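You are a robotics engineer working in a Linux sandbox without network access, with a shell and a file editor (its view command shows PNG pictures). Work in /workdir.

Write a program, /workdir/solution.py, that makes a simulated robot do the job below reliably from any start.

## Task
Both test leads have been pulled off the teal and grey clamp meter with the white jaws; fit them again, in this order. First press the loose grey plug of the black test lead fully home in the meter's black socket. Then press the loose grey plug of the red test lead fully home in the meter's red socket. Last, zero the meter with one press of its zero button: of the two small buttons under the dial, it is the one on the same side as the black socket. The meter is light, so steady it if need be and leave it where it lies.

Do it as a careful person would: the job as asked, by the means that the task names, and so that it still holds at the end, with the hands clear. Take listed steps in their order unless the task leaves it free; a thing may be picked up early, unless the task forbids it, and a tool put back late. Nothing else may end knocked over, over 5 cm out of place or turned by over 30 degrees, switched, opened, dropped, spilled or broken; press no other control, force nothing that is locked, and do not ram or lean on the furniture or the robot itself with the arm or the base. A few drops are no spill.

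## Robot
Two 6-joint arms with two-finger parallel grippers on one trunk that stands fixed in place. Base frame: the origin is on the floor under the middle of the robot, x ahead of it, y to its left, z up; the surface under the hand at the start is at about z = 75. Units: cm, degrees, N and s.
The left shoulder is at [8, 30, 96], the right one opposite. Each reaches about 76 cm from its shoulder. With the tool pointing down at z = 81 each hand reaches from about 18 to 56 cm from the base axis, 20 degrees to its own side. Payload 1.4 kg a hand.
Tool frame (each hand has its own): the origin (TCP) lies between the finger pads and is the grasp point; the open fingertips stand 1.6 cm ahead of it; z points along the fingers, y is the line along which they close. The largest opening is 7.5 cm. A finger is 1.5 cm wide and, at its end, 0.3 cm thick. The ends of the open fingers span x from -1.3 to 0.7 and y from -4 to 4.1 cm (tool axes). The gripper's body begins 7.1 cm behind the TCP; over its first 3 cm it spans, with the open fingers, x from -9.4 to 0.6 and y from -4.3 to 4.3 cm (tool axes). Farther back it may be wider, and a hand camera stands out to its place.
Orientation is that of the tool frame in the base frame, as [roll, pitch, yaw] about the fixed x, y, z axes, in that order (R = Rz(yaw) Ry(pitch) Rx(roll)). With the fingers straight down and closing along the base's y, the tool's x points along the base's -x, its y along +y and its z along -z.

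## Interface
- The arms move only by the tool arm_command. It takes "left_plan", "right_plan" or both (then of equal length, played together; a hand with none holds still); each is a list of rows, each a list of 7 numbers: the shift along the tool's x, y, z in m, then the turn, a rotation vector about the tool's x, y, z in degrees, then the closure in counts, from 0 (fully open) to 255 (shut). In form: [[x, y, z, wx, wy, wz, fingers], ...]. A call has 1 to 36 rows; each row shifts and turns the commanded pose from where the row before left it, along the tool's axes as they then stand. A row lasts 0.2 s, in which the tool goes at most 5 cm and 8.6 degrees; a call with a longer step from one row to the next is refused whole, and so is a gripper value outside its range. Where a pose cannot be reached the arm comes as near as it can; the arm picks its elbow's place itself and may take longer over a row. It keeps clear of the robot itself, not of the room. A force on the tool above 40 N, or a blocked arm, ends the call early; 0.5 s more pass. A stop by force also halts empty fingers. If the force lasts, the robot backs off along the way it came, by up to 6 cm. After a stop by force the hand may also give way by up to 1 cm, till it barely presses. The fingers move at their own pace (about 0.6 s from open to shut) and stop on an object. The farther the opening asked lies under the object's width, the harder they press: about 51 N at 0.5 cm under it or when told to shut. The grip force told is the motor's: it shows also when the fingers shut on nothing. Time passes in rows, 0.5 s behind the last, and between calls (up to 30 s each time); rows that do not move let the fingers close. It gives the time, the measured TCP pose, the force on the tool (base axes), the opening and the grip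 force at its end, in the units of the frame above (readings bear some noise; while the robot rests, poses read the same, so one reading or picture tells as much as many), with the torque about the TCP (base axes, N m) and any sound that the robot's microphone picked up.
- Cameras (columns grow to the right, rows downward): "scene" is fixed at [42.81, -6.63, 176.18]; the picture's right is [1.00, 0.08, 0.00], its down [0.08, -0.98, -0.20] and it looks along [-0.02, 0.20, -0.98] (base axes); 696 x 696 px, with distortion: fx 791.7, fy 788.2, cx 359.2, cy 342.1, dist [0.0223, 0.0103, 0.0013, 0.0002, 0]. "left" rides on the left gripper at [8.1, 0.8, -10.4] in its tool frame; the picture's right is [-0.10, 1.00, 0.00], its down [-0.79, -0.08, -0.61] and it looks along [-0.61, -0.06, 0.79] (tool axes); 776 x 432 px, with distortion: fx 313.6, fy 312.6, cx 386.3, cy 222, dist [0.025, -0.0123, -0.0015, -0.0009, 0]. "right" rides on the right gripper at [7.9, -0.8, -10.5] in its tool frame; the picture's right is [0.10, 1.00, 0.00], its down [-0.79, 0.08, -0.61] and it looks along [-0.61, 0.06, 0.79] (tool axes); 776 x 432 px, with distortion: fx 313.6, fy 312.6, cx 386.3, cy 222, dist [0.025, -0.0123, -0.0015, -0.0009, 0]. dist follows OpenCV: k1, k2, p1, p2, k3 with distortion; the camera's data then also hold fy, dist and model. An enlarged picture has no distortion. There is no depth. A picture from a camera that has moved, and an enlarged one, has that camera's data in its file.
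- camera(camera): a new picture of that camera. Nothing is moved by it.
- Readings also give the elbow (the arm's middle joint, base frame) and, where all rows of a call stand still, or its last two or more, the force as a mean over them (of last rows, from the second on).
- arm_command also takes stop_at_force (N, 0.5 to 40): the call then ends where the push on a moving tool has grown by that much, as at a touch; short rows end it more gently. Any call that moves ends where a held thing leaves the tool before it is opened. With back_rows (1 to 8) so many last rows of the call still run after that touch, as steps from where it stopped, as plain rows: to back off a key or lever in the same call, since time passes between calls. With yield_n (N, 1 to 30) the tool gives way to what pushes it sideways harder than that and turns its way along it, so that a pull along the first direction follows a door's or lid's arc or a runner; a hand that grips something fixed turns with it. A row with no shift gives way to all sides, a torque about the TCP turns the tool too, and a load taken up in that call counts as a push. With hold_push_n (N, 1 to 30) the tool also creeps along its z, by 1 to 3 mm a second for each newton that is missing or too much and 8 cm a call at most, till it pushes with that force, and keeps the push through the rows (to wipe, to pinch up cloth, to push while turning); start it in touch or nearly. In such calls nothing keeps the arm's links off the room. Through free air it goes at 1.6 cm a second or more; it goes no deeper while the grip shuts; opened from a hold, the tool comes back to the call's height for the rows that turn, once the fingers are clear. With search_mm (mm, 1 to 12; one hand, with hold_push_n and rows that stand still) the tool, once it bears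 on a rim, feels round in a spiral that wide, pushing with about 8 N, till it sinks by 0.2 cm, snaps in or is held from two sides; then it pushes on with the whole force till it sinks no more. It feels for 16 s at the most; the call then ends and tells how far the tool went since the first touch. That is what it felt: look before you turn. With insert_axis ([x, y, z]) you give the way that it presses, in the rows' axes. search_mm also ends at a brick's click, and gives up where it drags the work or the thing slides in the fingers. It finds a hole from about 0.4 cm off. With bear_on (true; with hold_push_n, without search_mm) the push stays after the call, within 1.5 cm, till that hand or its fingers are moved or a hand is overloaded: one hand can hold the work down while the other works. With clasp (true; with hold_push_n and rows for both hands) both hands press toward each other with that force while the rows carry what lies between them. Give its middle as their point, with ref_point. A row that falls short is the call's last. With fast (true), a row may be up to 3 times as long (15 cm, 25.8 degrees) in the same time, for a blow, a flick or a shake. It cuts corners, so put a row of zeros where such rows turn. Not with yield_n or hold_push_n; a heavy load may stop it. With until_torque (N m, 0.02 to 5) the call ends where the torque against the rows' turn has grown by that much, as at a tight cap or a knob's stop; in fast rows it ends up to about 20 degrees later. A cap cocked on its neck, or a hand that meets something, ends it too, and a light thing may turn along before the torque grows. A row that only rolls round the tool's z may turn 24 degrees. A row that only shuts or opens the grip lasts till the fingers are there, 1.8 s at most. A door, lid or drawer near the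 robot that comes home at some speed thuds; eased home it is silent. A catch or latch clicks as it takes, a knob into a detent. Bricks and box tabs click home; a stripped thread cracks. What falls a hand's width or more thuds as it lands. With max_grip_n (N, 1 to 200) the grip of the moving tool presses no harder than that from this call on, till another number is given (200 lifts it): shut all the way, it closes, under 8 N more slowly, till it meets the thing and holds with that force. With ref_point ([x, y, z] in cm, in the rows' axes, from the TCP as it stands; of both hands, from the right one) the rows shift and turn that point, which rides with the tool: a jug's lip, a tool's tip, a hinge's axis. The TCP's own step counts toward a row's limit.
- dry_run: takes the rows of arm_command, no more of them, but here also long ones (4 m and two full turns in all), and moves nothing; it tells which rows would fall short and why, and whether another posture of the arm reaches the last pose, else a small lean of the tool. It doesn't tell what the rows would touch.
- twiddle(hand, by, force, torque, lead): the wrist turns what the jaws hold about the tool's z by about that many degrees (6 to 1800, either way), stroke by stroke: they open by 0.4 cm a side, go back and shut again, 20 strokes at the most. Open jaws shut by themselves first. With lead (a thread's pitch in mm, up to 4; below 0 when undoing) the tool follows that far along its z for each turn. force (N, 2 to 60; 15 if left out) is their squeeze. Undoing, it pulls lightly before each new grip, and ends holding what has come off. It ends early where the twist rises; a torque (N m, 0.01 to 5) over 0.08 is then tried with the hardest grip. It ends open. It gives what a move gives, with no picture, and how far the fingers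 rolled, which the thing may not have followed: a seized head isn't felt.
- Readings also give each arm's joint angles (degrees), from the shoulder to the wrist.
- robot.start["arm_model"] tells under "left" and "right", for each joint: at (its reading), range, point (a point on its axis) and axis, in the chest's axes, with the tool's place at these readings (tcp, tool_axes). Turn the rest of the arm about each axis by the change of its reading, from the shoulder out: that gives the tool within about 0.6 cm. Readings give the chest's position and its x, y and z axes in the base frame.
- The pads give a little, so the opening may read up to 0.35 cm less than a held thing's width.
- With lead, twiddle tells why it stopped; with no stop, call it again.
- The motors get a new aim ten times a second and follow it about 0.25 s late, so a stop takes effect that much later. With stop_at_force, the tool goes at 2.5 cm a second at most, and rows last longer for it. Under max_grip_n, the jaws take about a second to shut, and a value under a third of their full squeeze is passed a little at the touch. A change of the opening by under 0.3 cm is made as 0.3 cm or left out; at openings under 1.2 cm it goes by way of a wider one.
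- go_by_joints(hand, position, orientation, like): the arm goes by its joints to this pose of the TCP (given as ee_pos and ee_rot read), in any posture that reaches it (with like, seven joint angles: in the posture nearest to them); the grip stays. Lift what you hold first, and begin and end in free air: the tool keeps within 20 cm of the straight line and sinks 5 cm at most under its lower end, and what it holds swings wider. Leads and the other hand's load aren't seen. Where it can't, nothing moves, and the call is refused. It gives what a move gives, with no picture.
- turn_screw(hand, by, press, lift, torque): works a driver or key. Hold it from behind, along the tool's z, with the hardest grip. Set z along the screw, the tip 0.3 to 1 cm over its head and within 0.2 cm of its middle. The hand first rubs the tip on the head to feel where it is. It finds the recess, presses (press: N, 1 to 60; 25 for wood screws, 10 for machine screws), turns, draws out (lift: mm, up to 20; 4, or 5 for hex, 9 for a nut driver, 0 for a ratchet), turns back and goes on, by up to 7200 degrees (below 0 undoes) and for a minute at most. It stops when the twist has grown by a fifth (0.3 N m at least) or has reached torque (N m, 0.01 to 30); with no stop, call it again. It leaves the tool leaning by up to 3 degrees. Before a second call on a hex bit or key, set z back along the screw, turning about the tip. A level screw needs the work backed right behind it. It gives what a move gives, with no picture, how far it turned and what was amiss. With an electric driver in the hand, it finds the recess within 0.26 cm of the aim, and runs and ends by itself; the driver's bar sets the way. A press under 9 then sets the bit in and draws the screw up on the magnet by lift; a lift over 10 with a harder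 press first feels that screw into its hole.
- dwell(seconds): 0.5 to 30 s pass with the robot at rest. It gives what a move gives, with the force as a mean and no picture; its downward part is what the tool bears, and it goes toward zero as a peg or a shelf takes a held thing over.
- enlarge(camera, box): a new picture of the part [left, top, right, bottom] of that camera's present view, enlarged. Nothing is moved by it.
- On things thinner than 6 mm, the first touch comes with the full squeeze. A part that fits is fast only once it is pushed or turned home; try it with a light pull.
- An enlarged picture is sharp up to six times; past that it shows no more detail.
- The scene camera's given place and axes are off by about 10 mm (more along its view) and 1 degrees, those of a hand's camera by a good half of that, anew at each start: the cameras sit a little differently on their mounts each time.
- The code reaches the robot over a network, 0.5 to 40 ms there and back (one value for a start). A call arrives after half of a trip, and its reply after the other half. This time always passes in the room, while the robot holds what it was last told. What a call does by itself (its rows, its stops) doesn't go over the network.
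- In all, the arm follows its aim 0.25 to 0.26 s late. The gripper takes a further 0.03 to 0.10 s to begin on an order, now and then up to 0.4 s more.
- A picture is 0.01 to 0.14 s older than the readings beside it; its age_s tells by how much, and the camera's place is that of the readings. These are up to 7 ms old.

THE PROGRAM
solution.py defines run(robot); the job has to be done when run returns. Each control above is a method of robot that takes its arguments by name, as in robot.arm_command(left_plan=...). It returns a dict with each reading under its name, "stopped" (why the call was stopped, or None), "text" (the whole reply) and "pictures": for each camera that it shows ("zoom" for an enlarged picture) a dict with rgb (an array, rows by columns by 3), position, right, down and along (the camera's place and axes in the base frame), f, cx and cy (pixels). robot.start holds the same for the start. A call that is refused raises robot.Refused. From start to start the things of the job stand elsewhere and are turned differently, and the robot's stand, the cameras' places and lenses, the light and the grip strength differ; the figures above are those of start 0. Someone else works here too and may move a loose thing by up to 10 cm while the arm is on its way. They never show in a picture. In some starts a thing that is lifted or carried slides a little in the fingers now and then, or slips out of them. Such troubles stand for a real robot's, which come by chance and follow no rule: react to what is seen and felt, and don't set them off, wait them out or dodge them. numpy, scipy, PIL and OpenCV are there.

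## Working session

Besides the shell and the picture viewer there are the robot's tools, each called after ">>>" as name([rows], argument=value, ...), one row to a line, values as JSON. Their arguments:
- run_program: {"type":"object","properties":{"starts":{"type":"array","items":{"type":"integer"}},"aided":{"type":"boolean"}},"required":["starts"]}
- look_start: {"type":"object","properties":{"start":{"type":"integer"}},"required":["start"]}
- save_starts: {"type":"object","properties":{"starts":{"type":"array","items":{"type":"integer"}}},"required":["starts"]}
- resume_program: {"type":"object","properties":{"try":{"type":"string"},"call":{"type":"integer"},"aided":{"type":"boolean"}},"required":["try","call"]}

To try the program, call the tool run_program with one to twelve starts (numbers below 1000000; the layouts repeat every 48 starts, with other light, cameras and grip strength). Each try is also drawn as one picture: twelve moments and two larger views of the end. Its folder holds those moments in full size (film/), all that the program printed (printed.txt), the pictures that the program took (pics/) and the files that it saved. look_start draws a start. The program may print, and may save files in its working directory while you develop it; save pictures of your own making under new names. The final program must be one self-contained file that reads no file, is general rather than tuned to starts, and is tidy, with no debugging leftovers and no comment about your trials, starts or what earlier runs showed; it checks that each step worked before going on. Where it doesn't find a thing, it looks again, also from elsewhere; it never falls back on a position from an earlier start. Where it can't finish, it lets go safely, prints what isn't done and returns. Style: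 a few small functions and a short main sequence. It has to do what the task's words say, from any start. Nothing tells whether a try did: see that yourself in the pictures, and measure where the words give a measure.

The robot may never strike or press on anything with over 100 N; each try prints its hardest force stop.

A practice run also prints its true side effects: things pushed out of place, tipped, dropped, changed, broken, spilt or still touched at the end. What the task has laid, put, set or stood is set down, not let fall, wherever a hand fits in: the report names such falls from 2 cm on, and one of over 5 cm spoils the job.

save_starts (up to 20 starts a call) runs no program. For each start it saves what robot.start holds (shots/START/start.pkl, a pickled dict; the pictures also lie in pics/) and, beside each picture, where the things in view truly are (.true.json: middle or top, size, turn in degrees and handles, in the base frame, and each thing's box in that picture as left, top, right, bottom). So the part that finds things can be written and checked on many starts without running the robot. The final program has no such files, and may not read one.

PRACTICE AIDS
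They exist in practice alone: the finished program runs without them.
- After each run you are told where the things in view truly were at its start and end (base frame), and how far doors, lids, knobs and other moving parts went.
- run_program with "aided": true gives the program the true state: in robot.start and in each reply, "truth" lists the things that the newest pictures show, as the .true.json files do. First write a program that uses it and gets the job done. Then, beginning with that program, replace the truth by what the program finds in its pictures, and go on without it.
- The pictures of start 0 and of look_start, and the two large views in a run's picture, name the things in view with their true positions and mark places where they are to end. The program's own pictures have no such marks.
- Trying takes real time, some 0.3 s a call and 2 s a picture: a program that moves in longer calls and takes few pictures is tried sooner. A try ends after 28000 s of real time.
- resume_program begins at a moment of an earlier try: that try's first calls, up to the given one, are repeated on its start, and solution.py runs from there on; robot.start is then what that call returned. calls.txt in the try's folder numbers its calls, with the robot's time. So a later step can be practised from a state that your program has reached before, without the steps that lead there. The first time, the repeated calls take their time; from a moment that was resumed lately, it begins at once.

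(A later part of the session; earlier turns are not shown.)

```bash
cd /workdir; for d in runs/010*; do echo == $d; grep -E "APPROACH|TROUBLE|HEARD|STOPPED|DONE|Error|CARRY|PRESS|mount" $d/log.txt | cut -c1-150; done
```

```text
== runs/010_start13
 18  16.8 mount left [-0.17  0.16 -0.29] 0.7918552
 19  16.8 APPROACH left [34.99 11.85 75.19] z[0.11 0.02 0.99] h13 cost 0.8 flip 0 tilt 20 right 0
 27  28.1 DONE pick
 73  84.7 TROUBLE in carry the meter is not to be seen
 73  84.7 TROUBLE in fit_plug the meter is not to be seen
== runs/010_start14
 18  18.4 mount right [ 0.6  -0.33  0.15] 0.93434346
 19  18.4 APPROACH right [42.56  5.56 74.72] z[0.04 0.05 1.  ] h43 cost 1.5 flip 0 tilt 20 right 0
 29  31.7 DONE pick
 32  34.7 CARRY yaw 174
 46  51.7 HEARD snap
 47  53.8 PRESS True
 47  53.8 DONE insert
 52  58.1 DONE fit_plug
 61  70.3 mount right [ 0.6  -0.33  0.15] 0.93434346
 62  70.3 APPROACH right [ 25.67 -16.93  74.88] z[0.05 0.02 1.  ] h-41 cost 3.5 flip 0 tilt 15 right 0
 70  81.2 DONE pick
 73  87.3 CARRY yaw -96
103 130.2 PRESS False
120 151.0 HEARD snap
121 153.6 PRESS True
121 153.6 DONE insert
122 154.9 HEARD pop
127 161.3 DONE fit_plug
130 170.0 mount left [-0.1   0.17 -0.01] 0.89989257
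144 186.2 PRESS False
145 187.9 DONE zero_meter
== runs/010_start29
 18  19.0 mount right [0. 0. 0.] 0.0
 19  19.0 APPROACH right [45.91 -3.93 75.54] z[-0.16  0.07  0.98] h118 cost 4.7 flip 0 tilt 45 right 0
 31  35.5 DONE pick
201 250.8 TROUBLE in carry the meter is not where it was
201 250.8 TROUBLE in fit_plug the meter is not where it was
== runs/010_start3
 18  18.2 mount left [-0.33 -0.84  0.89] 0.98110664
 19  18.2 APPROACH left [34.71 22.23 76.01] z[ 0.16 -0.59  0.79] h-119 cost 3.7 flip 0 tilt 30 right 0
 27  29.9 DONE pick
 30  34.2 CARRY yaw -30
 52  63.2 HEARD snap
 53  66.4 PRESS True
 53  66.4 DONE insert
 58  70.8 DONE fit_plug
 68  85.1 mount right [-0.25  0.41  0.43] 0.83181816
 71  90.7 mount right [-0.25  0.41  0.43] 0.83181816
 74  95.5 mount right [-0.25  0.41  0.43] 0.83181816
 75  95.5 APPROACH right [32.98 -2.64 75.66] z[0.25 0.41 0.88] h-14 cost 10.9 flip 0 tilt 30 right 0
 83 109.2 TROUBLE in in_hand the plug is not in the fingers
 83 109.2 TROUBLE in pick the plug is not in the fingers
 83 109.2 TROUBLE in fit_plug the plug is not in the fingers
== runs/010_start30
 18  17.2 mount left [ 0.78 -0.05 -0.89] 0.6046282
 19  17.2 APPROACH left [40.67  7.24 74.78] z[ 0.04 -0.03  1.  ] h37 cost 1.6 flip 0 tilt 25 right 0
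 37  32.6 TROUBLE in pick the hand does not come to its place
 37  32.6 TROUBLE in fit_plug the hand does not come to its place
== runs/010_start4
 18  17.4 mount left [ 0.62  0.11 -1.11] 0.9375
 19  17.4 APPROACH left [35.1  12.26 74.94] z[-0.01 -0.05  1.  ] h-134 cost 0.0 flip 1 tilt 15 right 0
 27  29.2 DONE pick
 30  32.7 CARRY yaw 180
 50  57.9 HEARD snap
 51  60.0 PRESS True
 51  60.0 DONE insert
 57  66.7 DONE fit_plug
 66  81.0 mount left [ 0.62  0.11 -1.11] 0.9375
 67  81.0 APPROACH left [29.04 -1.85 75.17] z[0.12 0.25 0.96] h19 cost 3.0 flip 0 tilt 20 right 0
 75  92.2 DONE pick
 78  97.7 CARRY yaw -78
110 140.1 HEARD snap
111 142.5 PRESS True
111 142.5 DONE insert
116 147.0 DONE fit_plug
119 155.7 mount right [ 0.42  0.04 -1.11] 0.8987054
145 190.6 HEARD click
149 196.4 PRESS False
150 198.2 DONE zero_meter
```

```bash
cd /workdir; ls; ls dev runs; wc -l dev/*.py; cat dev/p1_geom.py dev/p2_shapes.py
```

```text
dev
pics
runs
shots
solution.py
start0
viz
dev:
base.py
build.sh
dbg.py
e1.py
e2.py
e3.py
e4.py
e5.py
e6.py
ecommon.py
hook.py
old_p2_shapes.py
old_p3_vision.py
p1_geom.py
p2_shapes.py
p3_vision.py
p4_arm.py
p5_plan.py
p6_job.py
sheet.py
show.py
t1.py
t10.py
t11.py
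t12.py
t13.py
t14.py
t2.py
t3.py
t4.py
t5.py
t6.py
t7.py
t8.py
t9.py
tab.py

runs:
004_start0
005_start0
006_start4
007_start23
008_start4
009_start4
009_start8
009_start9
010_start13
010_start14
010_start29
010_start3
010_start30
010_start4
    75 dev/base.py
    44 dev/dbg.py
    38 dev/e1.py
    32 dev/e2.py
    71 dev/e3.py
    33 dev/e4.py
    36 dev/e5.py
    13 dev/e6.py
    35 dev/ecommon.py
    56 dev/hook.py
    56 dev/old_p2_shapes.py
   264 dev/old_p3_vision.py
    57 dev/p1_geom.py
    55 dev/p2_shapes.py
   335 dev/p3_vision.py
   151 dev/p4_arm.py
   112 dev/p5_plan.py
   201 dev/p6_job.py
    11 dev/sheet.py
    13 dev/show.py
    17 dev/t1.py
    23 dev/t10.py
    17 dev/t11.py
    19 dev/t12.py
    12 dev/t13.py
    15 dev/t14.py
    29 dev/t2.py
    17 dev/t3.py
    13 dev/t4.py
    18 dev/t5.py
    19 dev/t6.py
    20 dev/t7.py
     3 dev/t8.py
    10 dev/t9.py
    10 dev/tab.py
  1930 total
from itertools import product
from typing import Callable, NamedTuple

import cv2
import numpy as np
from scipy.optimize import least_squares
from scipy.spatial.transform import Rotation

X, Y, Z = np.eye(3)


# ---------------------------------------------------------------- geometry (cm, degrees)

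def unit(v):
    return v / np.linalg.norm(v, axis=-1, keepdims=True)


def turn(vector):
    return Rotation.from_rotvec(vector, degrees=True).as_matrix()


def turn_of(R):
    return Rotation.from_matrix(R).as_rotvec(degrees=True)


def frame(origin=(0, 0, 0), R=np.eye(3)):
    T = np.eye(4)
    T[:3, :3], T[:3, 3] = R, origin
    return T


def apply(T, points):
    return np.asarray(points, float) @ T[:3, :3].T + T[:3, 3]


def shifted(T, by):
    return frame(T[:3, 3] + by, T[:3, :3])


def angle(a, b):
    return np.degrees(np.arccos(np.clip(unit(a) @ unit(b), -1, 1)))


def degrees_between(A, B):
    return np.linalg.norm(turn_of(A[:3, :3].T @ B[:3, :3]))


def bearing(v):
    return np.degrees(np.arctan2(v[1], v[0]))


def ramp(value, zero, one):
    return np.clip((value - zero) / (one - zero), 0, 1)


inv = np.linalg.inv



# ---------------------------------------------------------------- shapes, as sets of convex parts

def rings(profile, axis=Z, origin=(0, 0, 0)):
    """A turned part from (place along the axis, radius) pairs."""
    a = np.linspace(0, 2 * np.pi, 32, endpoint=False)[:, None]
    circle = np.cos(a) * Y + np.sin(a) * np.cross(axis, Y)
    return np.vstack([origin + s * axis + r * circle for s, r in profile])


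def block(xs, ys, zs):
    return np.array(list(product(xs, ys, zs)), float)


def plug_parts(height, tail_height, neck, length):
    """Origin under the barrel, z up the barrel, x along the tail."""
    up = tail_height * Z
    return {"barrel": rings([(0, 0.35), (0.2, 0.55), (height - 0.229, 0.55), (height - 0.023, 0.416)]),
            "cap": rings([(height - 0.023, 0.416), (height, 0.416)]),
            "neck": rings([(0, 0.513), (neck, 0.513), (neck + 0.218, 0.394)], X, up),
            "tail": rings([(neck + 0.218, 0.394), (length, 0.295)], X, up),
            "lead": rings([(length, 0.18), (length + 0.7, 0.18)], X, up)}


def finger_parts(gap):
    """Both fingers in the tool frame: the slim end of each, and its thick root."""
    def section(side, z, front, thickness):
        pad, rear = gap / 2 + 0.015 * (1.45 - z), -0.57 - 0.79 * (1.45 - z)
        return [(front, side * pad, z), (front, side * (pad + thickness), z), (rear, side * pad, z), (rear, side * (pad + 0.3), z)]

    parts = {}
    for side in (-1, 1):
        kink = section(side, -1.264, 0.705, 0.726)
        parts["end", side] = np.array(section(side, 1.45, 0.69, 0.288) + kink)
        parts["root", side] = np.array(kink + section(side, -3.15, 0.79, 1.392))
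    return parts


TABLE = 75.0
PLUG_SIZES = {"black": (2.903, 2.38, 1.613, 3.24), "red": (1.591, 1.061, 2.066, 4.105)}
BODY = ("barrel", "neck", "tail")
PLUGS = {colour: plug_parts(*sizes) for colour, sizes in PLUG_SIZES.items()}

# The meter's origin is on its face between the sockets, with x toward the jaws and z out of the face.
SOCKETS = {"black": 0.99 * Y, "red": -1.21 * Y}
SEATED = 0.2
ZERO = np.array([3.5, 1.1, 0.146])
METER = {**{colour: rings([(0, 0.54), (0.08, 0.54)], Z, place) for colour, place in SOCKETS.items()},
         "zero": block((3.15, 3.85), (0.305, 1.895), (0, 0.146)),
         "hold": block((3.15, 3.85), (-1.895, -0.305), (0, 0.146)),
         "dial": rings([(0, 1.627), (0.55, 1.627)], Z, 6.5 * X),
         "bezel": block((9.96, 13.05), (-2.4, 2.4), (0, 0.05)),
         "screen": block((10.3, 12.705), (-2.056, 2.056), (0.05,)),
         "panel": np.vstack([block((x,), (-y, y), (-0.155, 0)) for x, y in ((-1.26, 2.16), (4.09, 2.487), (13.5, 2.62))])}
```

```bash
cd /workdir; cat dev/p3_vision.py
```

```text
# ---------------------------------------------------------------- pictures

def wood_pixels(log):
    warm, green = log[..., 0] - log[..., 2], log[..., 1] - (log[..., 0] + log[..., 2]) / 2
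    return (warm > 0.12) & (warm < 0.75) & (abs(green) < 0.12) & (log[..., 1] > 4.3), warm, green


def colour_cast(picture):
    """Gains that give the bench's wood the same hue in every camera."""
    wood, warm, green = wood_pixels(np.log(picture["rgb"] + 8.0))
    warm, green = np.median(warm[wood]) - 0.29, np.median(green[wood]) - 0.02
    return np.exp([-warm / 2, -green, warm / 2])


class View:
    """An enlarged picture, colour-balanced, with its pinhole camera."""

    def __init__(self, picture, cast, fix):
        self.axes = np.array([picture["right"], picture["down"], picture["along"]]) @ fix[:3, :3].T
        self.position = apply(fix, picture["position"])
        self.f, self.centre = picture["f"], np.array([picture["cx"], picture["cy"]])
        rgb = cv2.GaussianBlur(((picture["rgb"] + 8.0) * cast).astype(np.float32), (0, 0), 0.8)
        wood = wood_pixels(np.log(rgb[::3, ::3]))[0]
        self.rgb = rgb / (np.median(rgb[::3, ::3, 1][wood]) if wood.mean() > 0.05 else 170)
        self.size = np.array(rgb.shape[1::-1])
        self.hidden = []

    def project(self, points):
        p = (points - self.position) @ self.axes.T
        return self.f * p[..., :2] / np.maximum(p[..., 2:], 0.5) + self.centre

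    def scale(self, point):
        """Pixels per cm at a point."""
        return self.f / max((point - self.position) @ self.axes[2], 0.5)

    def on_level(self, pixel, height):
        ray = np.append((pixel - self.centre) / self.f, 1) @ self.axes
        return self.position + ray * (height - self.position[2]) / min(ray[2], -0.05)

    def sample(self, pixels):
        pixels = pixels.astype(np.float32)
        return cv2.remap(self.rgb, pixels[..., 0], pixels[..., 1], cv2.INTER_LINEAR, borderMode=cv2.BORDER_REPLICATE)

    def hull(self, pose, part):
        """Outline of a convex part: its vertex numbers and their pixels."""
        pixels = self.project(apply(pose, part))
        order = cv2.convexHull(pixels.astype(np.float32), returnPoints=False)[:, 0]
        return order, pixels[order]

    def hide(self, pose, parts):
        self.hidden += [self.hull(pose, part)[1] for part in parts]


def colours(rgb):
    """How much each pixel looks grey, red, dark, teal and wooden, from 0 to 1."""
    r, g, b = np.moveaxis(np.log(rgb), -1, 0)
    warm, green = r - b, g - (r + b) / 2
    plain = ramp(warm, 0.12, 0.0) * ramp(warm, -0.75, -0.55) * ramp(abs(green), 0.16, 0.10)
    return {"grey": plain * ramp(g, -1.25, -0.9),
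            "red": ramp(r - g, 0.25, 0.45),
            "black": ramp(np.maximum(r, g), -0.55, -0.95) * ramp(g - r, 0.55, 0.35),
            "teal": ramp(g - r, 0.3, 0.55) * ramp(b - g, 0.4, 0.25),
            "wood": ramp(warm, 0.05, 0.17) * ramp(r - g, 0.4, 0.28) * ramp(g, -0.9, -0.6)}


def outside(polygon, pixels):
    """Signed distance of pixels from a convex polygon, positive outside."""
    edges = np.roll(polygon, -1, 0) - polygon
    normals = edges[:, ::-1] * [1, -1] / (np.linalg.norm(edges, axis=1)[:, None] + 1e-9)
    return (pixels @ normals.T - (polygon * normals).sum(1)).max(1)


def outline(view, pose, parts, name, step, covers=()):
    """Samples along the visible outline of one part: model points and outward normals in the picture."""
    order, polygon = view.hull(pose, parts[name])
    edges = np.roll(polygon, -1, 0) - polygon
    lengths = np.linalg.norm(edges, axis=1)
    ends = np.cumsum(lengths)
    scale = view.scale(apply(pose, parts[name].mean(0)))
    along = np.arange(step * scale / 2, ends[-1], step * scale)[:2000]
    k = np.searchsorted(ends, along)
    share = (1 - (ends[k] - along) / lengths[k])[:, None]
    points = parts[name][order[k]] * (1 - share) + parts[name][np.roll(order, -1)[k]] * share
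    pixels = view.project(apply(pose, points))
    seen = ((pixels > 4) & (pixels < view.size - 5)).all(1)
    for cover in covers:
        seen &= outside(view.hull(pose, parts[cover])[1], pixels) > 0.02 * scale
    for cover in view.hidden:
        seen &= outside(cover, pixels) > 0.06 * scale
    return points[seen], (edges[k][:, ::-1] * [1, -1] / lengths[k, None])[seen]


def find_edges(view, pixels, normals, reach, rate):
    """Along each normal, the offset of the best edge within reach, and how good it is."""
    offsets = np.arange(-np.ceil(reach) - 4, np.ceil(reach) + 5)
    strip = view.sample(pixels[:, None] + offsets[:, None] * normals[:, None])
    inner, outer = strip[:, :-6], strip[:, 6:]
    slope = np.linalg.norm(strip[:, 4:-2] - strip[:, 2:-4], axis=-1)
    peak = np.zeros(slope.shape, bool)
    peak[:, 1:-1] = (slope[:, 1:-1] >= slope[:, :-2]) & (slope[:, 1:-1] > slope[:, 2:])
    worth = peak * rate(inner, outer) * slope / (slope + 0.12)
    k = (worth * np.exp(-0.5 * (offsets[3:-3] / reach) ** 2)).argmax(1).clip(1, slope.shape[1] - 2)
    rows = np.arange(len(k))
    before, at, after = slope[rows, k - 1], slope[rows, k], slope[rows, k + 1]
    return offsets[3:-3][k] + np.clip((after - before) / (4 * at - 2 * before - 2 * after + 1e-6), -0.5, 0.5), worth[rows, k]


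def match(view, pose, model, reach):
    """Model outline points, their normals, the edges found for them and the weights of these."""
    found = []
    for points, normals, rate in model(view, pose):
        if len(points):
            pixels = view.project(apply(pose, points))
            offsets, worth = find_edges(view, pixels, normals, reach, rate)
            found.append((points, normals, pixels + offsets[:, None] * normals, ramp(worth, 0.05, 0.3)))
    return [np.concatenate(column) for column in zip(*found)] if found else None


def fit(view, pose, model, reaches, slack=(3, 3, 3, 30, 30, 30), prior=None):
    """Pull a model onto the picture's edges; gives the pose, the share of its outline found, and the count."""
    prior = pose if prior is None else prior
    scale = view.scale(pose[:3, 3])
    for reach in reaches:
        reach = max(reach * scale, 2.5)
        found = match(view, pose, model, reach)
        if found is None or found[3].sum() < 8:
            return pose, 0.0, 0
        points, normals, edges, weights = found

        def moved(step):
            return pose @ frame(step[:3], turn(step[3:]))

        def misses(T):
            return ((view.project(apply(T, points)) - edges) * normals).sum(1)

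        def residuals(step):
            T = moved(step)
            drift = inv(prior) @ T
            miss = misses(T) / max(reach / 5, 0.6)
            return np.concatenate([np.sqrt(weights * np.log1p(miss ** 2)) * np.sign(miss),
                                   np.append(drift[:3, 3], turn_of(drift[:3, :3])) / slack])

        pose = moved(least_squares(residuals, np.zeros(6), method="lm", x_scale=[1, 1, 1, 20, 20, 20], max_nfev=60).x)
    good = weights * (abs(misses(pose)) < max(1.2, 0.02 * scale))
    return pose, good.mean(), good.sum()


def contrast(channels, sign):
    """Rates edges that get brighter (sign 1) or darker (sign -1) toward the outside."""
    def rate(inner, outer):
        return ramp(sign * np.log(outer[..., channels].mean(-1) / inner[..., channels].mean(-1)), 0.05, 0.3)
    return rate


def plug_model(colour):
    parts = PLUGS[colour]

    def body_edge(inner, outer):
        return colours(inner)["grey"] * (1 - 0.5 * colours(outer)["grey"])

    def cap_edge(inner, outer):
        return contrast([1], 1)(inner, outer) * (1 - 0.7 * colours(inner)["grey"] * colours(outer)["grey"] * ramp(inner[..., 1], 0.5, 0.8))

    def model(view, pose):
        for name in BODY:
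            yield *outline(view, pose, parts, name, 0.07, [n for n in parts if n != name]), body_edge
        if angle(pose[:3, 2], view.position - apply(pose, parts["cap"].mean(0))) < 82:
            yield *outline(view, pose, parts, "cap", 0.06), cap_edge
    return model


def meter_model(view, pose):
    def on_panel(inner, outer):
        return contrast([1, 2], 1)(inner, outer) * colours(outer)["grey"]

    def panel_edge(inner, outer):
        return colours(inner)["grey"] * contrast([0], -1)(inner, outer) * ramp(np.log(outer[..., 1] / outer[..., 0]), 0.1, 0.3)

    for name in ("black", "red", "zero", "hold"):
        yield *outline(view, pose, METER, name, 0.08, ["dial"]), on_panel
    yield *outline(view, pose, METER, "dial", 0.3), on_panel
    yield *outline(view, pose, METER, "bezel", 0.3, ["dial"]), on_panel
    yield *outline(view, pose, METER, "screen", 0.3, ["dial"]), contrast([1], -1)
    points, normals = outline(view, pose, METER, "panel", 0.15, ["dial", "zero", "hold"])
    keep = (points[:, 0] < 9.5) & ((points[:, 0] > -0.9) | (abs(points[:, 1]) < 1.8))
    yield points[keep], normals[keep], panel_edge


def finger_model(gap):
    parts = finger_parts(gap)

    def edge(inner, outer):
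        return contrast([0], 1)(inner, outer) * ramp(inner.max(-1), 0.75, 0.55)

    def model(view, pose):
        for name in parts:
            points, normals = outline(view, pose, parts, name, 0.06, [n for n in parts if n != name])
            keep = points[:, 2] > -1.6
            yield points[keep], normals[keep], edge
    return model


def stencils(view, pose, parts, density, extent):
    """A function that draws the mask of some parts, with density pixels per cm, centred on the pose's origin."""
    half, k = int(extent * density), density / view.scale(pose[:3, 3])
    polygons = {name: (view.hull(pose, part)[1] - view.project(pose[:3, 3])) * k + half for name, part in parts.items()}

    def mask(*names, grow=0):
        drawn = np.zeros((2 * half + 1, 2 * half + 1), np.uint8)
        for name in names:
            cv2.fillConvexPoly(drawn, np.round(polygons[name] * 16).astype(np.int32), 1, shift=4)
        return cv2.dilate(drawn, np.ones((3, 3), np.uint8), iterations=round(grow * density)).astype(np.float32)
    return mask


def spread(mask, least=1):
    return mask / max(mask.sum(), least)


def plug_pattern(colour):
    def pattern(view, pose, density):
        mask = stencils(view, pose, PLUGS[colour], density, 5.5)
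        cap = mask("cap") * (angle(pose[:3, 2], view.position - pose[:3, 3]) < 82)
        body, lead = spread(mask(*BODY) * (1 - cap)), mask("lead") * (1 - mask(*BODY))
        around = spread(mask(*BODY, grow=0.4) * (1 - mask(*PLUGS[colour])))
        return {"grey": 0.7 * body - 0.5 * around, "wood": 0.5 * around - 0.4 * body,
                colour: 0.3 * spread(cap, density ** 2 / 5) + 0.3 * spread(lead, density ** 2 / 8) - 0.5 * body}
    return pattern


def meter_pattern(view, pose, density):
    mask = stencils(view, pose, dict(METER, case=block((-2.2, 12), (-3, 3), (0,))), density, 15)
    dark = mask("black", "zero", "hold", "dial")
    face = spread(mask("panel") * (1 - dark) * (1 - mask("red", "bezel")))
    return {"grey": 0.4 * face - 0.2 * spread(dark), "teal": 0.4 * spread(mask("case") * (1 - mask("panel"))) - 0.4 * face,
            "red": 0.3 * spread(mask("red")) - 0.3 * face, "black": 0.15 * spread(mask("black")) + 0.15 * spread(mask("dial")) - 0.3 * face}


def attitudes(yaws, rolls=(0,), pitches=(0,)):
    return [turn(yaw * Z) @ turn(pitch * Y) @ turn(roll * X) for yaw, roll, pitch in product(yaws, rolls, pitches)]


class Thing(NamedTuple):
    """How a thing is recognised: a coarse colour pattern finds it, an outline model gives its pose."""
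    name: str
    pattern: Callable
    density: float
    attitudes: list
    model: Callable
    corners: np.ndarray
    height: float


THE_METER = Thing("meter", meter_pattern, 5.0, attitudes(range(0, 360, 5)), meter_model, block((-1.5, 7), (-2.5, 2.5), (0,)), TABLE + 3.1)
THE_PLUG = {colour: Thing(colour + " plug", plug_pattern(colour), 8.0, attitudes(range(0, 360, 15), range(-80, 81, 20)), plug_model(colour),
                          np.vstack([parts["barrel"][::8], parts["tail"][::8]]), TABLE) for colour, parts in PLUGS.items()}


def search(view, thing, place, turns, radius, density):
    """Slide the pattern of each attitude over the picture, within radius of place; gives (score, pose) pairs, best first."""
    k = density / view.scale(place)
    planes = colours(view.rgb)
    for plane, polygon in product(planes.values(), view.hidden):
        cv2.fillConvexPoly(plane, np.round(polygon).astype(np.int32), 0)
    planes = {name: cv2.resize(plane, None, fx=k, fy=k, interpolation=cv2.INTER_AREA) for name, plane in planes.items()}
    reach, found = int(radius * density), []
    corner = np.round((view.project(place) + 0.5) * k - 0.5) - reach
    for R in turns:
        kernels = thing.pattern(view, frame(place, R), density)
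        pad = len(kernels["grey"]) // 2
        window = np.float32([[1, 0, pad - corner[0]], [0, 1, pad - corner[1]]])
        area = cv2.warpAffine(np.dstack([planes[name] for name in kernels]), window, (2 * (reach + pad) + 1,) * 2)
        scores = cv2.matchTemplate(area, np.dstack(list(kernels.values())).astype(np.float32), cv2.TM_CCORR)
        for _ in range(2):
            _, score, _, spot = cv2.minMaxLoc(scores)
            found.append((score, frame(view.on_level((corner + spot + 0.5) / k - 0.5, place[2]), R)))
            cv2.circle(scores, spot, int(3 * density), -1, -1)
    return sorted(found, key=lambda pair: -pair[0])


def best_fit(view, model, guesses, reaches=(0.5, 0.4, 0.3, 0.2, 0.1, 0.05, 0.03), **options):
    return max((fit(view, guess, model, reaches, **options) for guess in guesses), key=lambda result: result[1] * result[2])


class Camera:
    """A camera that takes enlarged pictures of given places and finds things in them."""

    def __init__(self, robot, name):
        picture = robot.start["pictures"][name]
        self.robot, self.name, self.cast = robot, name, colour_cast(picture)
        self.size, self.f, self.centre = np.array(picture["rgb"].shape[1::-1]), picture["f"], np.array([picture["cx"], picture["cy"]])
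        self.told = frame(picture["position"], np.array([picture["right"], picture["down"], picture["along"]]).T)
        self.fix, self.hidden = np.eye(4), []

    def look(self, points, margin):
        local = apply(inv(self.fix @ self.told), points)
        depth = np.maximum(local[:, 2:], 3)
        pixels, margin = self.f * local[:, :2] / depth + self.centre, margin * self.f / np.median(depth)
        low, high = pixels.min(0) - margin, pixels.max(0) + margin
        half = self.size / 2 * np.clip(((high - low) / self.size).max(), 1 / 6, 1)
        middle = np.clip((low + high) / 2, half, self.size - half)
        reply = self.robot.enlarge(camera=self.name, box=[int(round(v)) for v in (*(middle - half), *(middle + half))])
        view = View(reply["pictures"]["zoom"], self.cast, self.fix)
        view.hide(np.eye(4), self.hidden)
        return view

    def recognise(self, thing, guess, radius, covers=()):
        """The thing's pose if it lies within radius of the guess, else None."""
        view = self.look(apply(guess, thing.corners), radius)
        view.hide(np.eye(4), covers)
        turns = [guess[:3, :3] @ R for R in attitudes(range(-12, 13, 4))] if thing is THE_METER else [guess[:3, :3]] + thing.attitudes
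        pose, share, count = best_fit(view, thing.model, [guess] + [pose for _, pose in search(view, thing, guess[:3, 3], turns, radius, thing.density)[:5]])
        return pose if share > 0.6 and count > 40 else None

    def follow(self, thing, guess, covers=()):
        """The pose of a thing that is known to within a few millimetres, or None."""
        view = self.look(apply(guess, thing.corners), 0.8)
        view.hide(np.eye(4), covers)
        pose, share, count = best_fit(view, thing.model, [guess])
        return pose if share > 0.75 and count > 40 else self.recognise(thing, guess, 3.5, covers)

    def hunt(self, thing, radius):
        """Go over the bench cell by cell, then look closely at the likeliest places; gives the thing's pose or None."""
        found, tried = [], []
        for cell in block(np.arange(19 + radius, 66, 2 * radius), np.arange(-36 + radius, 36, 2 * radius), (thing.height,)):
            view = self.look(cell + block((-radius, radius), (-radius, radius), (0,)), 3)
            found += search(view, thing, cell, thing.attitudes[::2], radius + 0.5, 0.7 * thing.density)
        for _, guess in sorted(found, key=lambda pair: -pair[0]):
            if len(tried) < 10 and all(np.linalg.norm(guess[:3, 3] - place) > 3 for place in tried):
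                tried.append(guess[:3, 3])
                pose = self.recognise(thing, guess, 2.5)
                if pose is not None:
                    return pose
        return None
```

```bash
cd /workdir; cat dev/p4_arm.py dev/p5_plan.py
```

```text
# ---------------------------------------------------------------- the arms

SHOULDER = {"left": np.array([6.0, 30, 96]), "right": np.array([6.0, -30, 96])}
UPPER_ARM, FOREARM, WRIST, HAND = 26.39, 25.22, 7.39, np.array([4.4, 0, 16.72])
LIMITS = np.array([[-120, -80, 14, -84, -80, -113], [120, 100, 150, 84, 80, 113]])
PLAY = np.array([0.7, 1.6, 1.2, 1.6, 1.4, 1.2])
STIFFNESS = np.array([1.4, 1.35, 1.35, 0.135, 0.135, 0.1])
DOWN = np.diag([-1.0, 1, -1])


def tool(origin, heading, tilt=0.0, roll=0.0):
    """A pose with the fingers down, leaning by tilt toward heading, that is, away from the hand's camera."""
    return frame(origin, turn(heading * Z) @ turn(-tilt * Y) @ turn(roll * X) @ DOWN)


def joints_of(side, T):
    """Swing, shoulder, elbow, and the wrist's pitch, yaw and roll for a tool pose; the elbow is 0 if out of reach."""
    R = T[:3, :3]
    wrist = T[:3, 3] - R @ HAND - SHOULDER[side]
    swing = bearing(wrist)
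    local = turn(-swing * Z) @ R
    pitch, yaw = np.arctan2(local[0, 2], local[2, 2]) % (2 * np.pi), np.arcsin(np.clip(local[1, 2], -1, 1))
    out, up = np.hypot(*wrist[:2]) - 2 - WRIST * np.sin(pitch), wrist[2] - WRIST * np.cos(pitch)
    elbow = np.arccos(np.clip((out ** 2 + up ** 2 - UPPER_ARM ** 2 - FOREARM ** 2) / (2 * UPPER_ARM * FOREARM), -1, 1))
    shoulder = np.arctan2(out, up) - np.arctan2(FOREARM * np.sin(elbow), UPPER_ARM + FOREARM * np.cos(elbow))
    return np.append(swing, np.degrees([shoulder, elbow, pitch - shoulder - elbow - np.radians(13.78), yaw, np.arctan2(local[1, 0], local[1, 1])]))


def pose_at(side, joints):
    swing, shoulder, elbow, bend, yaw, roll = joints
    pitch = shoulder + elbow + bend + 13.78
    links = turn(shoulder * Y) @ Z * UPPER_ARM + turn((shoulder + elbow) * Y) @ Z * FOREARM + turn(pitch * Y) @ Z * WRIST
    R = turn(swing * Z) @ turn(pitch * Y) @ turn(-yaw * X) @ turn(roll * Z)
    return frame(SHOULDER[side] + turn(swing * Z) @ (links + 2 * X) + R @ HAND, R)


def leeway(side, T):
    """Degrees to the nearest joint limit; the camera meets the forearm before the wrist's own limit."""
    q = joints_of(side, T)
    return min(*(q - LIMITS[0]) * [1, 1, 0.45, 1, 1, 1], *(LIMITS[1] - q), 72 + abs(q[5]) / 4 - q[3])


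def between(A, B, share):
    step = turn_of(A[:3, :3].T @ B[:3, :3])
    return frame(A[:3, 3] + share * (B[:3, 3] - A[:3, 3]), A[:3, :3] @ turn(share * step))


def steps(A, B, length, rotation=6.0):
    count = max(np.linalg.norm(B[:3, 3] - A[:3, 3]) / length, degrees_between(A, B) / rotation, 1e-6)
    return [between(A, B, share) for share in np.linspace(0, 1, int(np.ceil(count)) + 1)[1:]]


def paced(path, length, rotation):
    """Poses along a path, evenly spaced by at most length and rotation, with a gentle start and end."""
    sizes = [max(np.linalg.norm(B[:3, 3] - A[:3, 3]) / length, degrees_between(A, B) / rotation, 1e-6) for A, B in zip(path, path[1:])]
    ends = np.cumsum([0] + sizes)
    paces = np.cumsum([0.4] + [1] * int(ends[-1]) + [0.5, 0.2])
    places = np.interp(paces * ends[-1] / paces[-1], ends, np.arange(len(ends))).clip(0, len(sizes) - 1e-9)
    return [between(path[int(place)], path[int(place) + 1], place % 1) for place in places]


class Arm(Camera):
    """One arm with its camera. `aim` is the commanded pose, `pose` the one that is read."""

    def __init__(self, robot, side):
        super().__init__(robot, side)
        self.side, self.opening, self.heard = side, 7.5, []
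        self.mount, self.mount_share = np.eye(4), 0.0
        self.aim = self.tool_pose(robot.start)
        self.lens = inv(self.aim) @ self.told
        self.read(robot.start)

    def tool_pose(self, reply):
        return frame(reply[self.side + "_ee_pos"], Rotation.from_euler("xyz", reply[self.side + "_ee_rot"], degrees=True).as_matrix())

    def read(self, reply):
        self.reply, self.pose, self.gap = reply, self.tool_pose(reply), reply[self.side + "_finger_gap"]
        self.told, self.fix = self.pose @ self.lens, self.pose @ self.mount @ inv(self.pose)
        self.hidden = [apply(self.pose, part) for part in finger_parts(self.gap).values()]

    def play(self, poses):
        """Run through poses, one row each; True unless the robot stopped early."""
        closure = int(np.clip(round(255 * (1 - self.opening / 7.5)), 0, 255))
        for first in range(0, len(poses), 36):
            rows = []
            for pose in poses[first:first + 36]:
                step, self.aim = inv(self.aim) @ pose, pose
                rows.append([*map(float, step[:3, 3] / 100), *map(float, turn_of(step[:3, :3])), closure])
            self.read(self.robot.arm_command(**{self.side + "_plan": rows}))
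            self.heard.append(str(self.reply.get("heard", "")))
            if self.reply["stopped"]:
                self.aim = self.pose
                return False
        return True

    def slide(self, goal, length=1.5):
        return self.play(steps(self.aim, goal, length))

    def travel(self, goal, length=4.0):
        """Through free air by the joints, never lower than on the straight way."""
        start, end = joints_of(self.side, self.aim), joints_of(self.side, goal)
        poses = [self.aim]
        for share in np.linspace(0, 1, int(abs(end - start).max() / 2) + 2)[1:-1]:
            poses.append(pose_at(self.side, start + share * (end - start)))
            poses[-1][2, 3] = max(poses[-1][2, 3], self.aim[2, 3] + share * (goal[2, 3] - self.aim[2, 3]))
        return self.play(paced(poses + [goal], length, 2 * length))

    def park(self):
        outward = np.sign(SHOULDER[self.side][1])
        rest = tool((25, 45 * outward, 94), 35 * outward, 15)
        if np.linalg.norm(self.aim[:3, 3] - rest[:3, 3]) > 3:
            self.travel(rest)

    def senses(self, goal):
        """The way each joint turns when the tool sinks from goal."""
        return np.where(joints_of(self.side, shifted(goal, -0.5 * Z)) - joints_of(self.side, goal) > -0.03, 1, -1)

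    def settle(self, goal, senses):
        """Come to rest at the commanded goal with every joint's friction taken up in the given sense."""
        before = pose_at(self.side, joints_of(self.side, goal) - senses * PLAY)
        return self.play(steps(self.aim, before, 1.5) + [before] + [between(before, goal, s) for s in (0.4, 0.7, 0.9, 1, 1)])

    def grip(self, opening):
        self.opening = opening
        return self.play([self.aim] * 3)

    def press(self, tip, forces, sound=None):
        """Bear straight down on what the tip touches, harder step by step, until the sound is heard; then ease off."""
        joints = joints_of(self.side, self.pose)
        sinks = [apply(pose_at(self.side, joints), tip)[2] - apply(pose_at(self.side, joints + 0.1 * axis), tip)[2] for axis in np.eye(6)]
        give = np.array(sinks) / 100 / np.radians(0.1) / STIFFNESS
        self.heard = []
        for force in forces:
            goal = pose_at(self.side, joints + force * give)
            if not self.play(steps(self.aim, goal, 0.6, 2) + [goal]) or sound and sound in " ".join(self.heard):
                break
        self.play(steps(self.aim, pose_at(self.side, joints), 1, 3))
        return bool(sound) and sound in " ".join(self.heard)

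    def calibrate(self):
        """Find how the camera sits on its mount from the fingertips it shows."""
        if self.mount_share > 0.9:
            return
        self.fix, self.hidden = np.eye(4), []
        view = self.look(apply(self.pose, block((-1, 0.7), (-self.gap / 2, self.gap / 2), (-0.5, 1.45))), 1.8)
        starts = [self.pose @ frame(offset) for offset in (0 * X, 0.8 * X, -0.8 * X, 0.6 * Y, -0.6 * Y)]
        pose, share, _ = best_fit(view, finger_model(self.gap), starts, (1.0, 0.8, 0.5, 0.3, 0.2, 0.1, 0.05), slack=(1, 1, 1, 0.3, 0.3, 0.3), prior=self.pose)
        if share > max(self.mount_share, 0.5):
            self.mount, self.mount_share = inv(pose) @ self.pose, share
        self.read(self.reply)


# ---------------------------------------------------------------- choosing grasps

HOVER = 6.0
HOPELESS = 100.0
TIP = np.array([0.69, 0, 1.45])
BENCH = [(np.eye(4), (-100, -200, 0), (200, 200, TABLE), 0)]


def meter_solids(meter):
    """Solids are boxes with rounded edges: pose, lowest corner, highest corner, radius."""
    return [(meter, (-1.8, -2.5, -3), (21, 2.5, -0.5), 0.5), (meter, (8.5, 0, -3), (15, 5, -0.5), 0), (meter, (5, -1.5, 0), (8, 1.5, 0.6), 0)]


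def plug_solids(colour, plug):
    height, tail_height, _, length = PLUG_SIZES[colour]
    return [(plug, (0, 0, 0.3), (0, 0, height - 0.4), 0.55), (plug, (0, 0, tail_height), (length + 2, 0, tail_height), 0.45)]


def clearance(points, solids):
    gaps = [np.inf]
    for pose, low, high, radius in solids:
        local = apply(inv(pose), points)
        beyond = np.maximum(low - local, local - high)
        gaps.append((np.linalg.norm(np.maximum(beyond, 0), axis=1) + np.minimum(beyond.max(1), 0)).min() - radius)
    return min(gaps)


def finger_points(gap):
    parts = finger_parts(gap)
    ends = [np.linspace(part[:4], part[4:], 5).reshape(-1, 2, 2, 3) for part in parts.values()]
    return np.vstack([np.linspace(end[:, 0], end[:, 1], 4).reshape(-1, 3) for end in ends])


BULK = np.vstack([block(np.linspace(-9.4, 0.6, 5), np.linspace(-4.3, 4.3, 5), (-7.1, -10.1)), block((6.6, 8, 9.4), (-2.2, 0, 2.2), (-12, -9.2))])


def shortfall(have, want):
    """A cost that grows from 0, at what is wanted, to hopeless where nothing is left."""
    return HOPELESS * (have <= 0) + 10 * max(0, 1 - have / want) ** 2


def awkwardness(side, pose, fingers, solids, room=0.5):
    """How near a tool pose, and the way down to it, bring the arm to its limits and the hand to other things."""
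    free = min(leeway(side, pose), leeway(side, shifted(pose, HOVER * Z)) + 3)
    if free < -10:
        return 3 * HOPELESS
    return (shortfall(free, 14) + shortfall(clearance(apply(pose, fingers), solids), room)
            + shortfall(clearance(apply(pose, BULK), solids), 1.5))


def barrel_grasp(colour, flip, tilt):
    """The tool in the plug's frame, with its pads on both sides of the barrel."""
    lowest, middle = {"black": 0.9, "red": 0.38}[colour], np.array([0.25, 0, 1.45])
    pose = tool((0, 0, 0), 180 * flip, tilt)
    return shifted(pose, (lowest + 0.44 * np.sin(np.radians(tilt))) * Z - pose[:3, :3] @ middle)


def righting(colour, plug, degrees):
    """The roll by which the closing pads may set a leaning plug straighter, in the plug's frame."""
    pivot = 0.6 * PLUG_SIZES[colour][0] * Z
    return frame(pivot, turn(-np.sign(plug[2, 1]) * degrees * X)) @ frame(-pivot)


def choose_seat(side, colour, held, meter, seated):
    """The cost and the pose, in the meter's frame, of the best way to turn a held plug over its socket."""
    _, tail_height, _, length = PLUG_SIZES[colour]
    tail = block(np.linspace(1, length + 3, 8), (0,), (tail_height,))
    others = [solid for name, seat in seated.items() for solid in plug_solids(name, meter @ seat)]
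    needed_later = [(meter, place, place + 5 * Z, 0) for place in [ZERO] + [SOCKETS["red"]] * (colour == "black")]
    fingers, options = finger_points(1.7), []
    for yaw in range(0, 360, 6):
        seat = frame(SOCKETS[colour] + SEATED * Z, turn(yaw * Z))
        pose, trail = meter @ seat @ inv(held), apply(meter @ seat, tail)
        cost = awkwardness(side, pose, fingers, BENCH + meter_solids(meter), 0.3)
        if cost < HOPELESS:
            cost += shortfall(clearance(apply(pose, fingers), others), 0.8) + shortfall(clearance(trail, others) - 0.5, 1.0)
            cost += shortfall(clearance(trail, needed_later) + 0.1, 2.6) + 0.7 * seat[0, 0] + 0.7 * (meter @ seat)[0, 0] + 1.4
        options.append((cost, seat))
    return min(options, key=lambda option: option[0])


class Grasp(NamedTuple):
    cost: float
    side: str
    opening: float
    righting: np.ndarray
    tool: np.ndarray


def grasps(colour, plug, meter, seated, solids):
    """The ways to take a plug by its barrel such that it can then be seated."""
    fingers = {roll: finger_points(2.6 + roll / 40) for roll in (0, 10, 20, 28)}
    for side, flip, tilt in product(SHOULDER, (0, 1), range(5, 46, 5)):
        grasp = barrel_grasp(colour, flip, tilt)
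        cost, roll = min((awkwardness(side, plug @ righting(colour, plug, roll) @ grasp, points, solids, 0.35) + roll / 6, roll)
                         for roll, points in fingers.items())
        if cost < HOPELESS:
            cost += choose_seat(side, colour, inv(grasp), meter, seated)[0] + ((tilt - 15) / 20) ** 2
        if cost < HOPELESS:
            yield Grasp(cost, side, 2.6 + roll / 40, righting(colour, plug, roll), grasp)


def choose_press(meter, seated, sides=tuple(SHOULDER)):
    """Cost, side and tool pose, in the meter's frame, of the best way to put the shut fingertips on the zero button."""
    solids = BENCH + meter_solids(meter)[1:] + [solid for name, seat in seated.items() for solid in plug_solids(name, meter @ seat)]
    fingers, options = finger_points(0), []
    for side, heading, tilt in product(sides, range(0, 360, 10), range(15, 51, 5)):
        pose = tool(ZERO, heading, tilt) @ frame(-TIP)
        options.append((awkwardness(side, meter @ pose, fingers, solids, 1.3) + ((tilt - 20) / 20) ** 2, side, pose))
    return min(options, key=lambda option: option[0])
```

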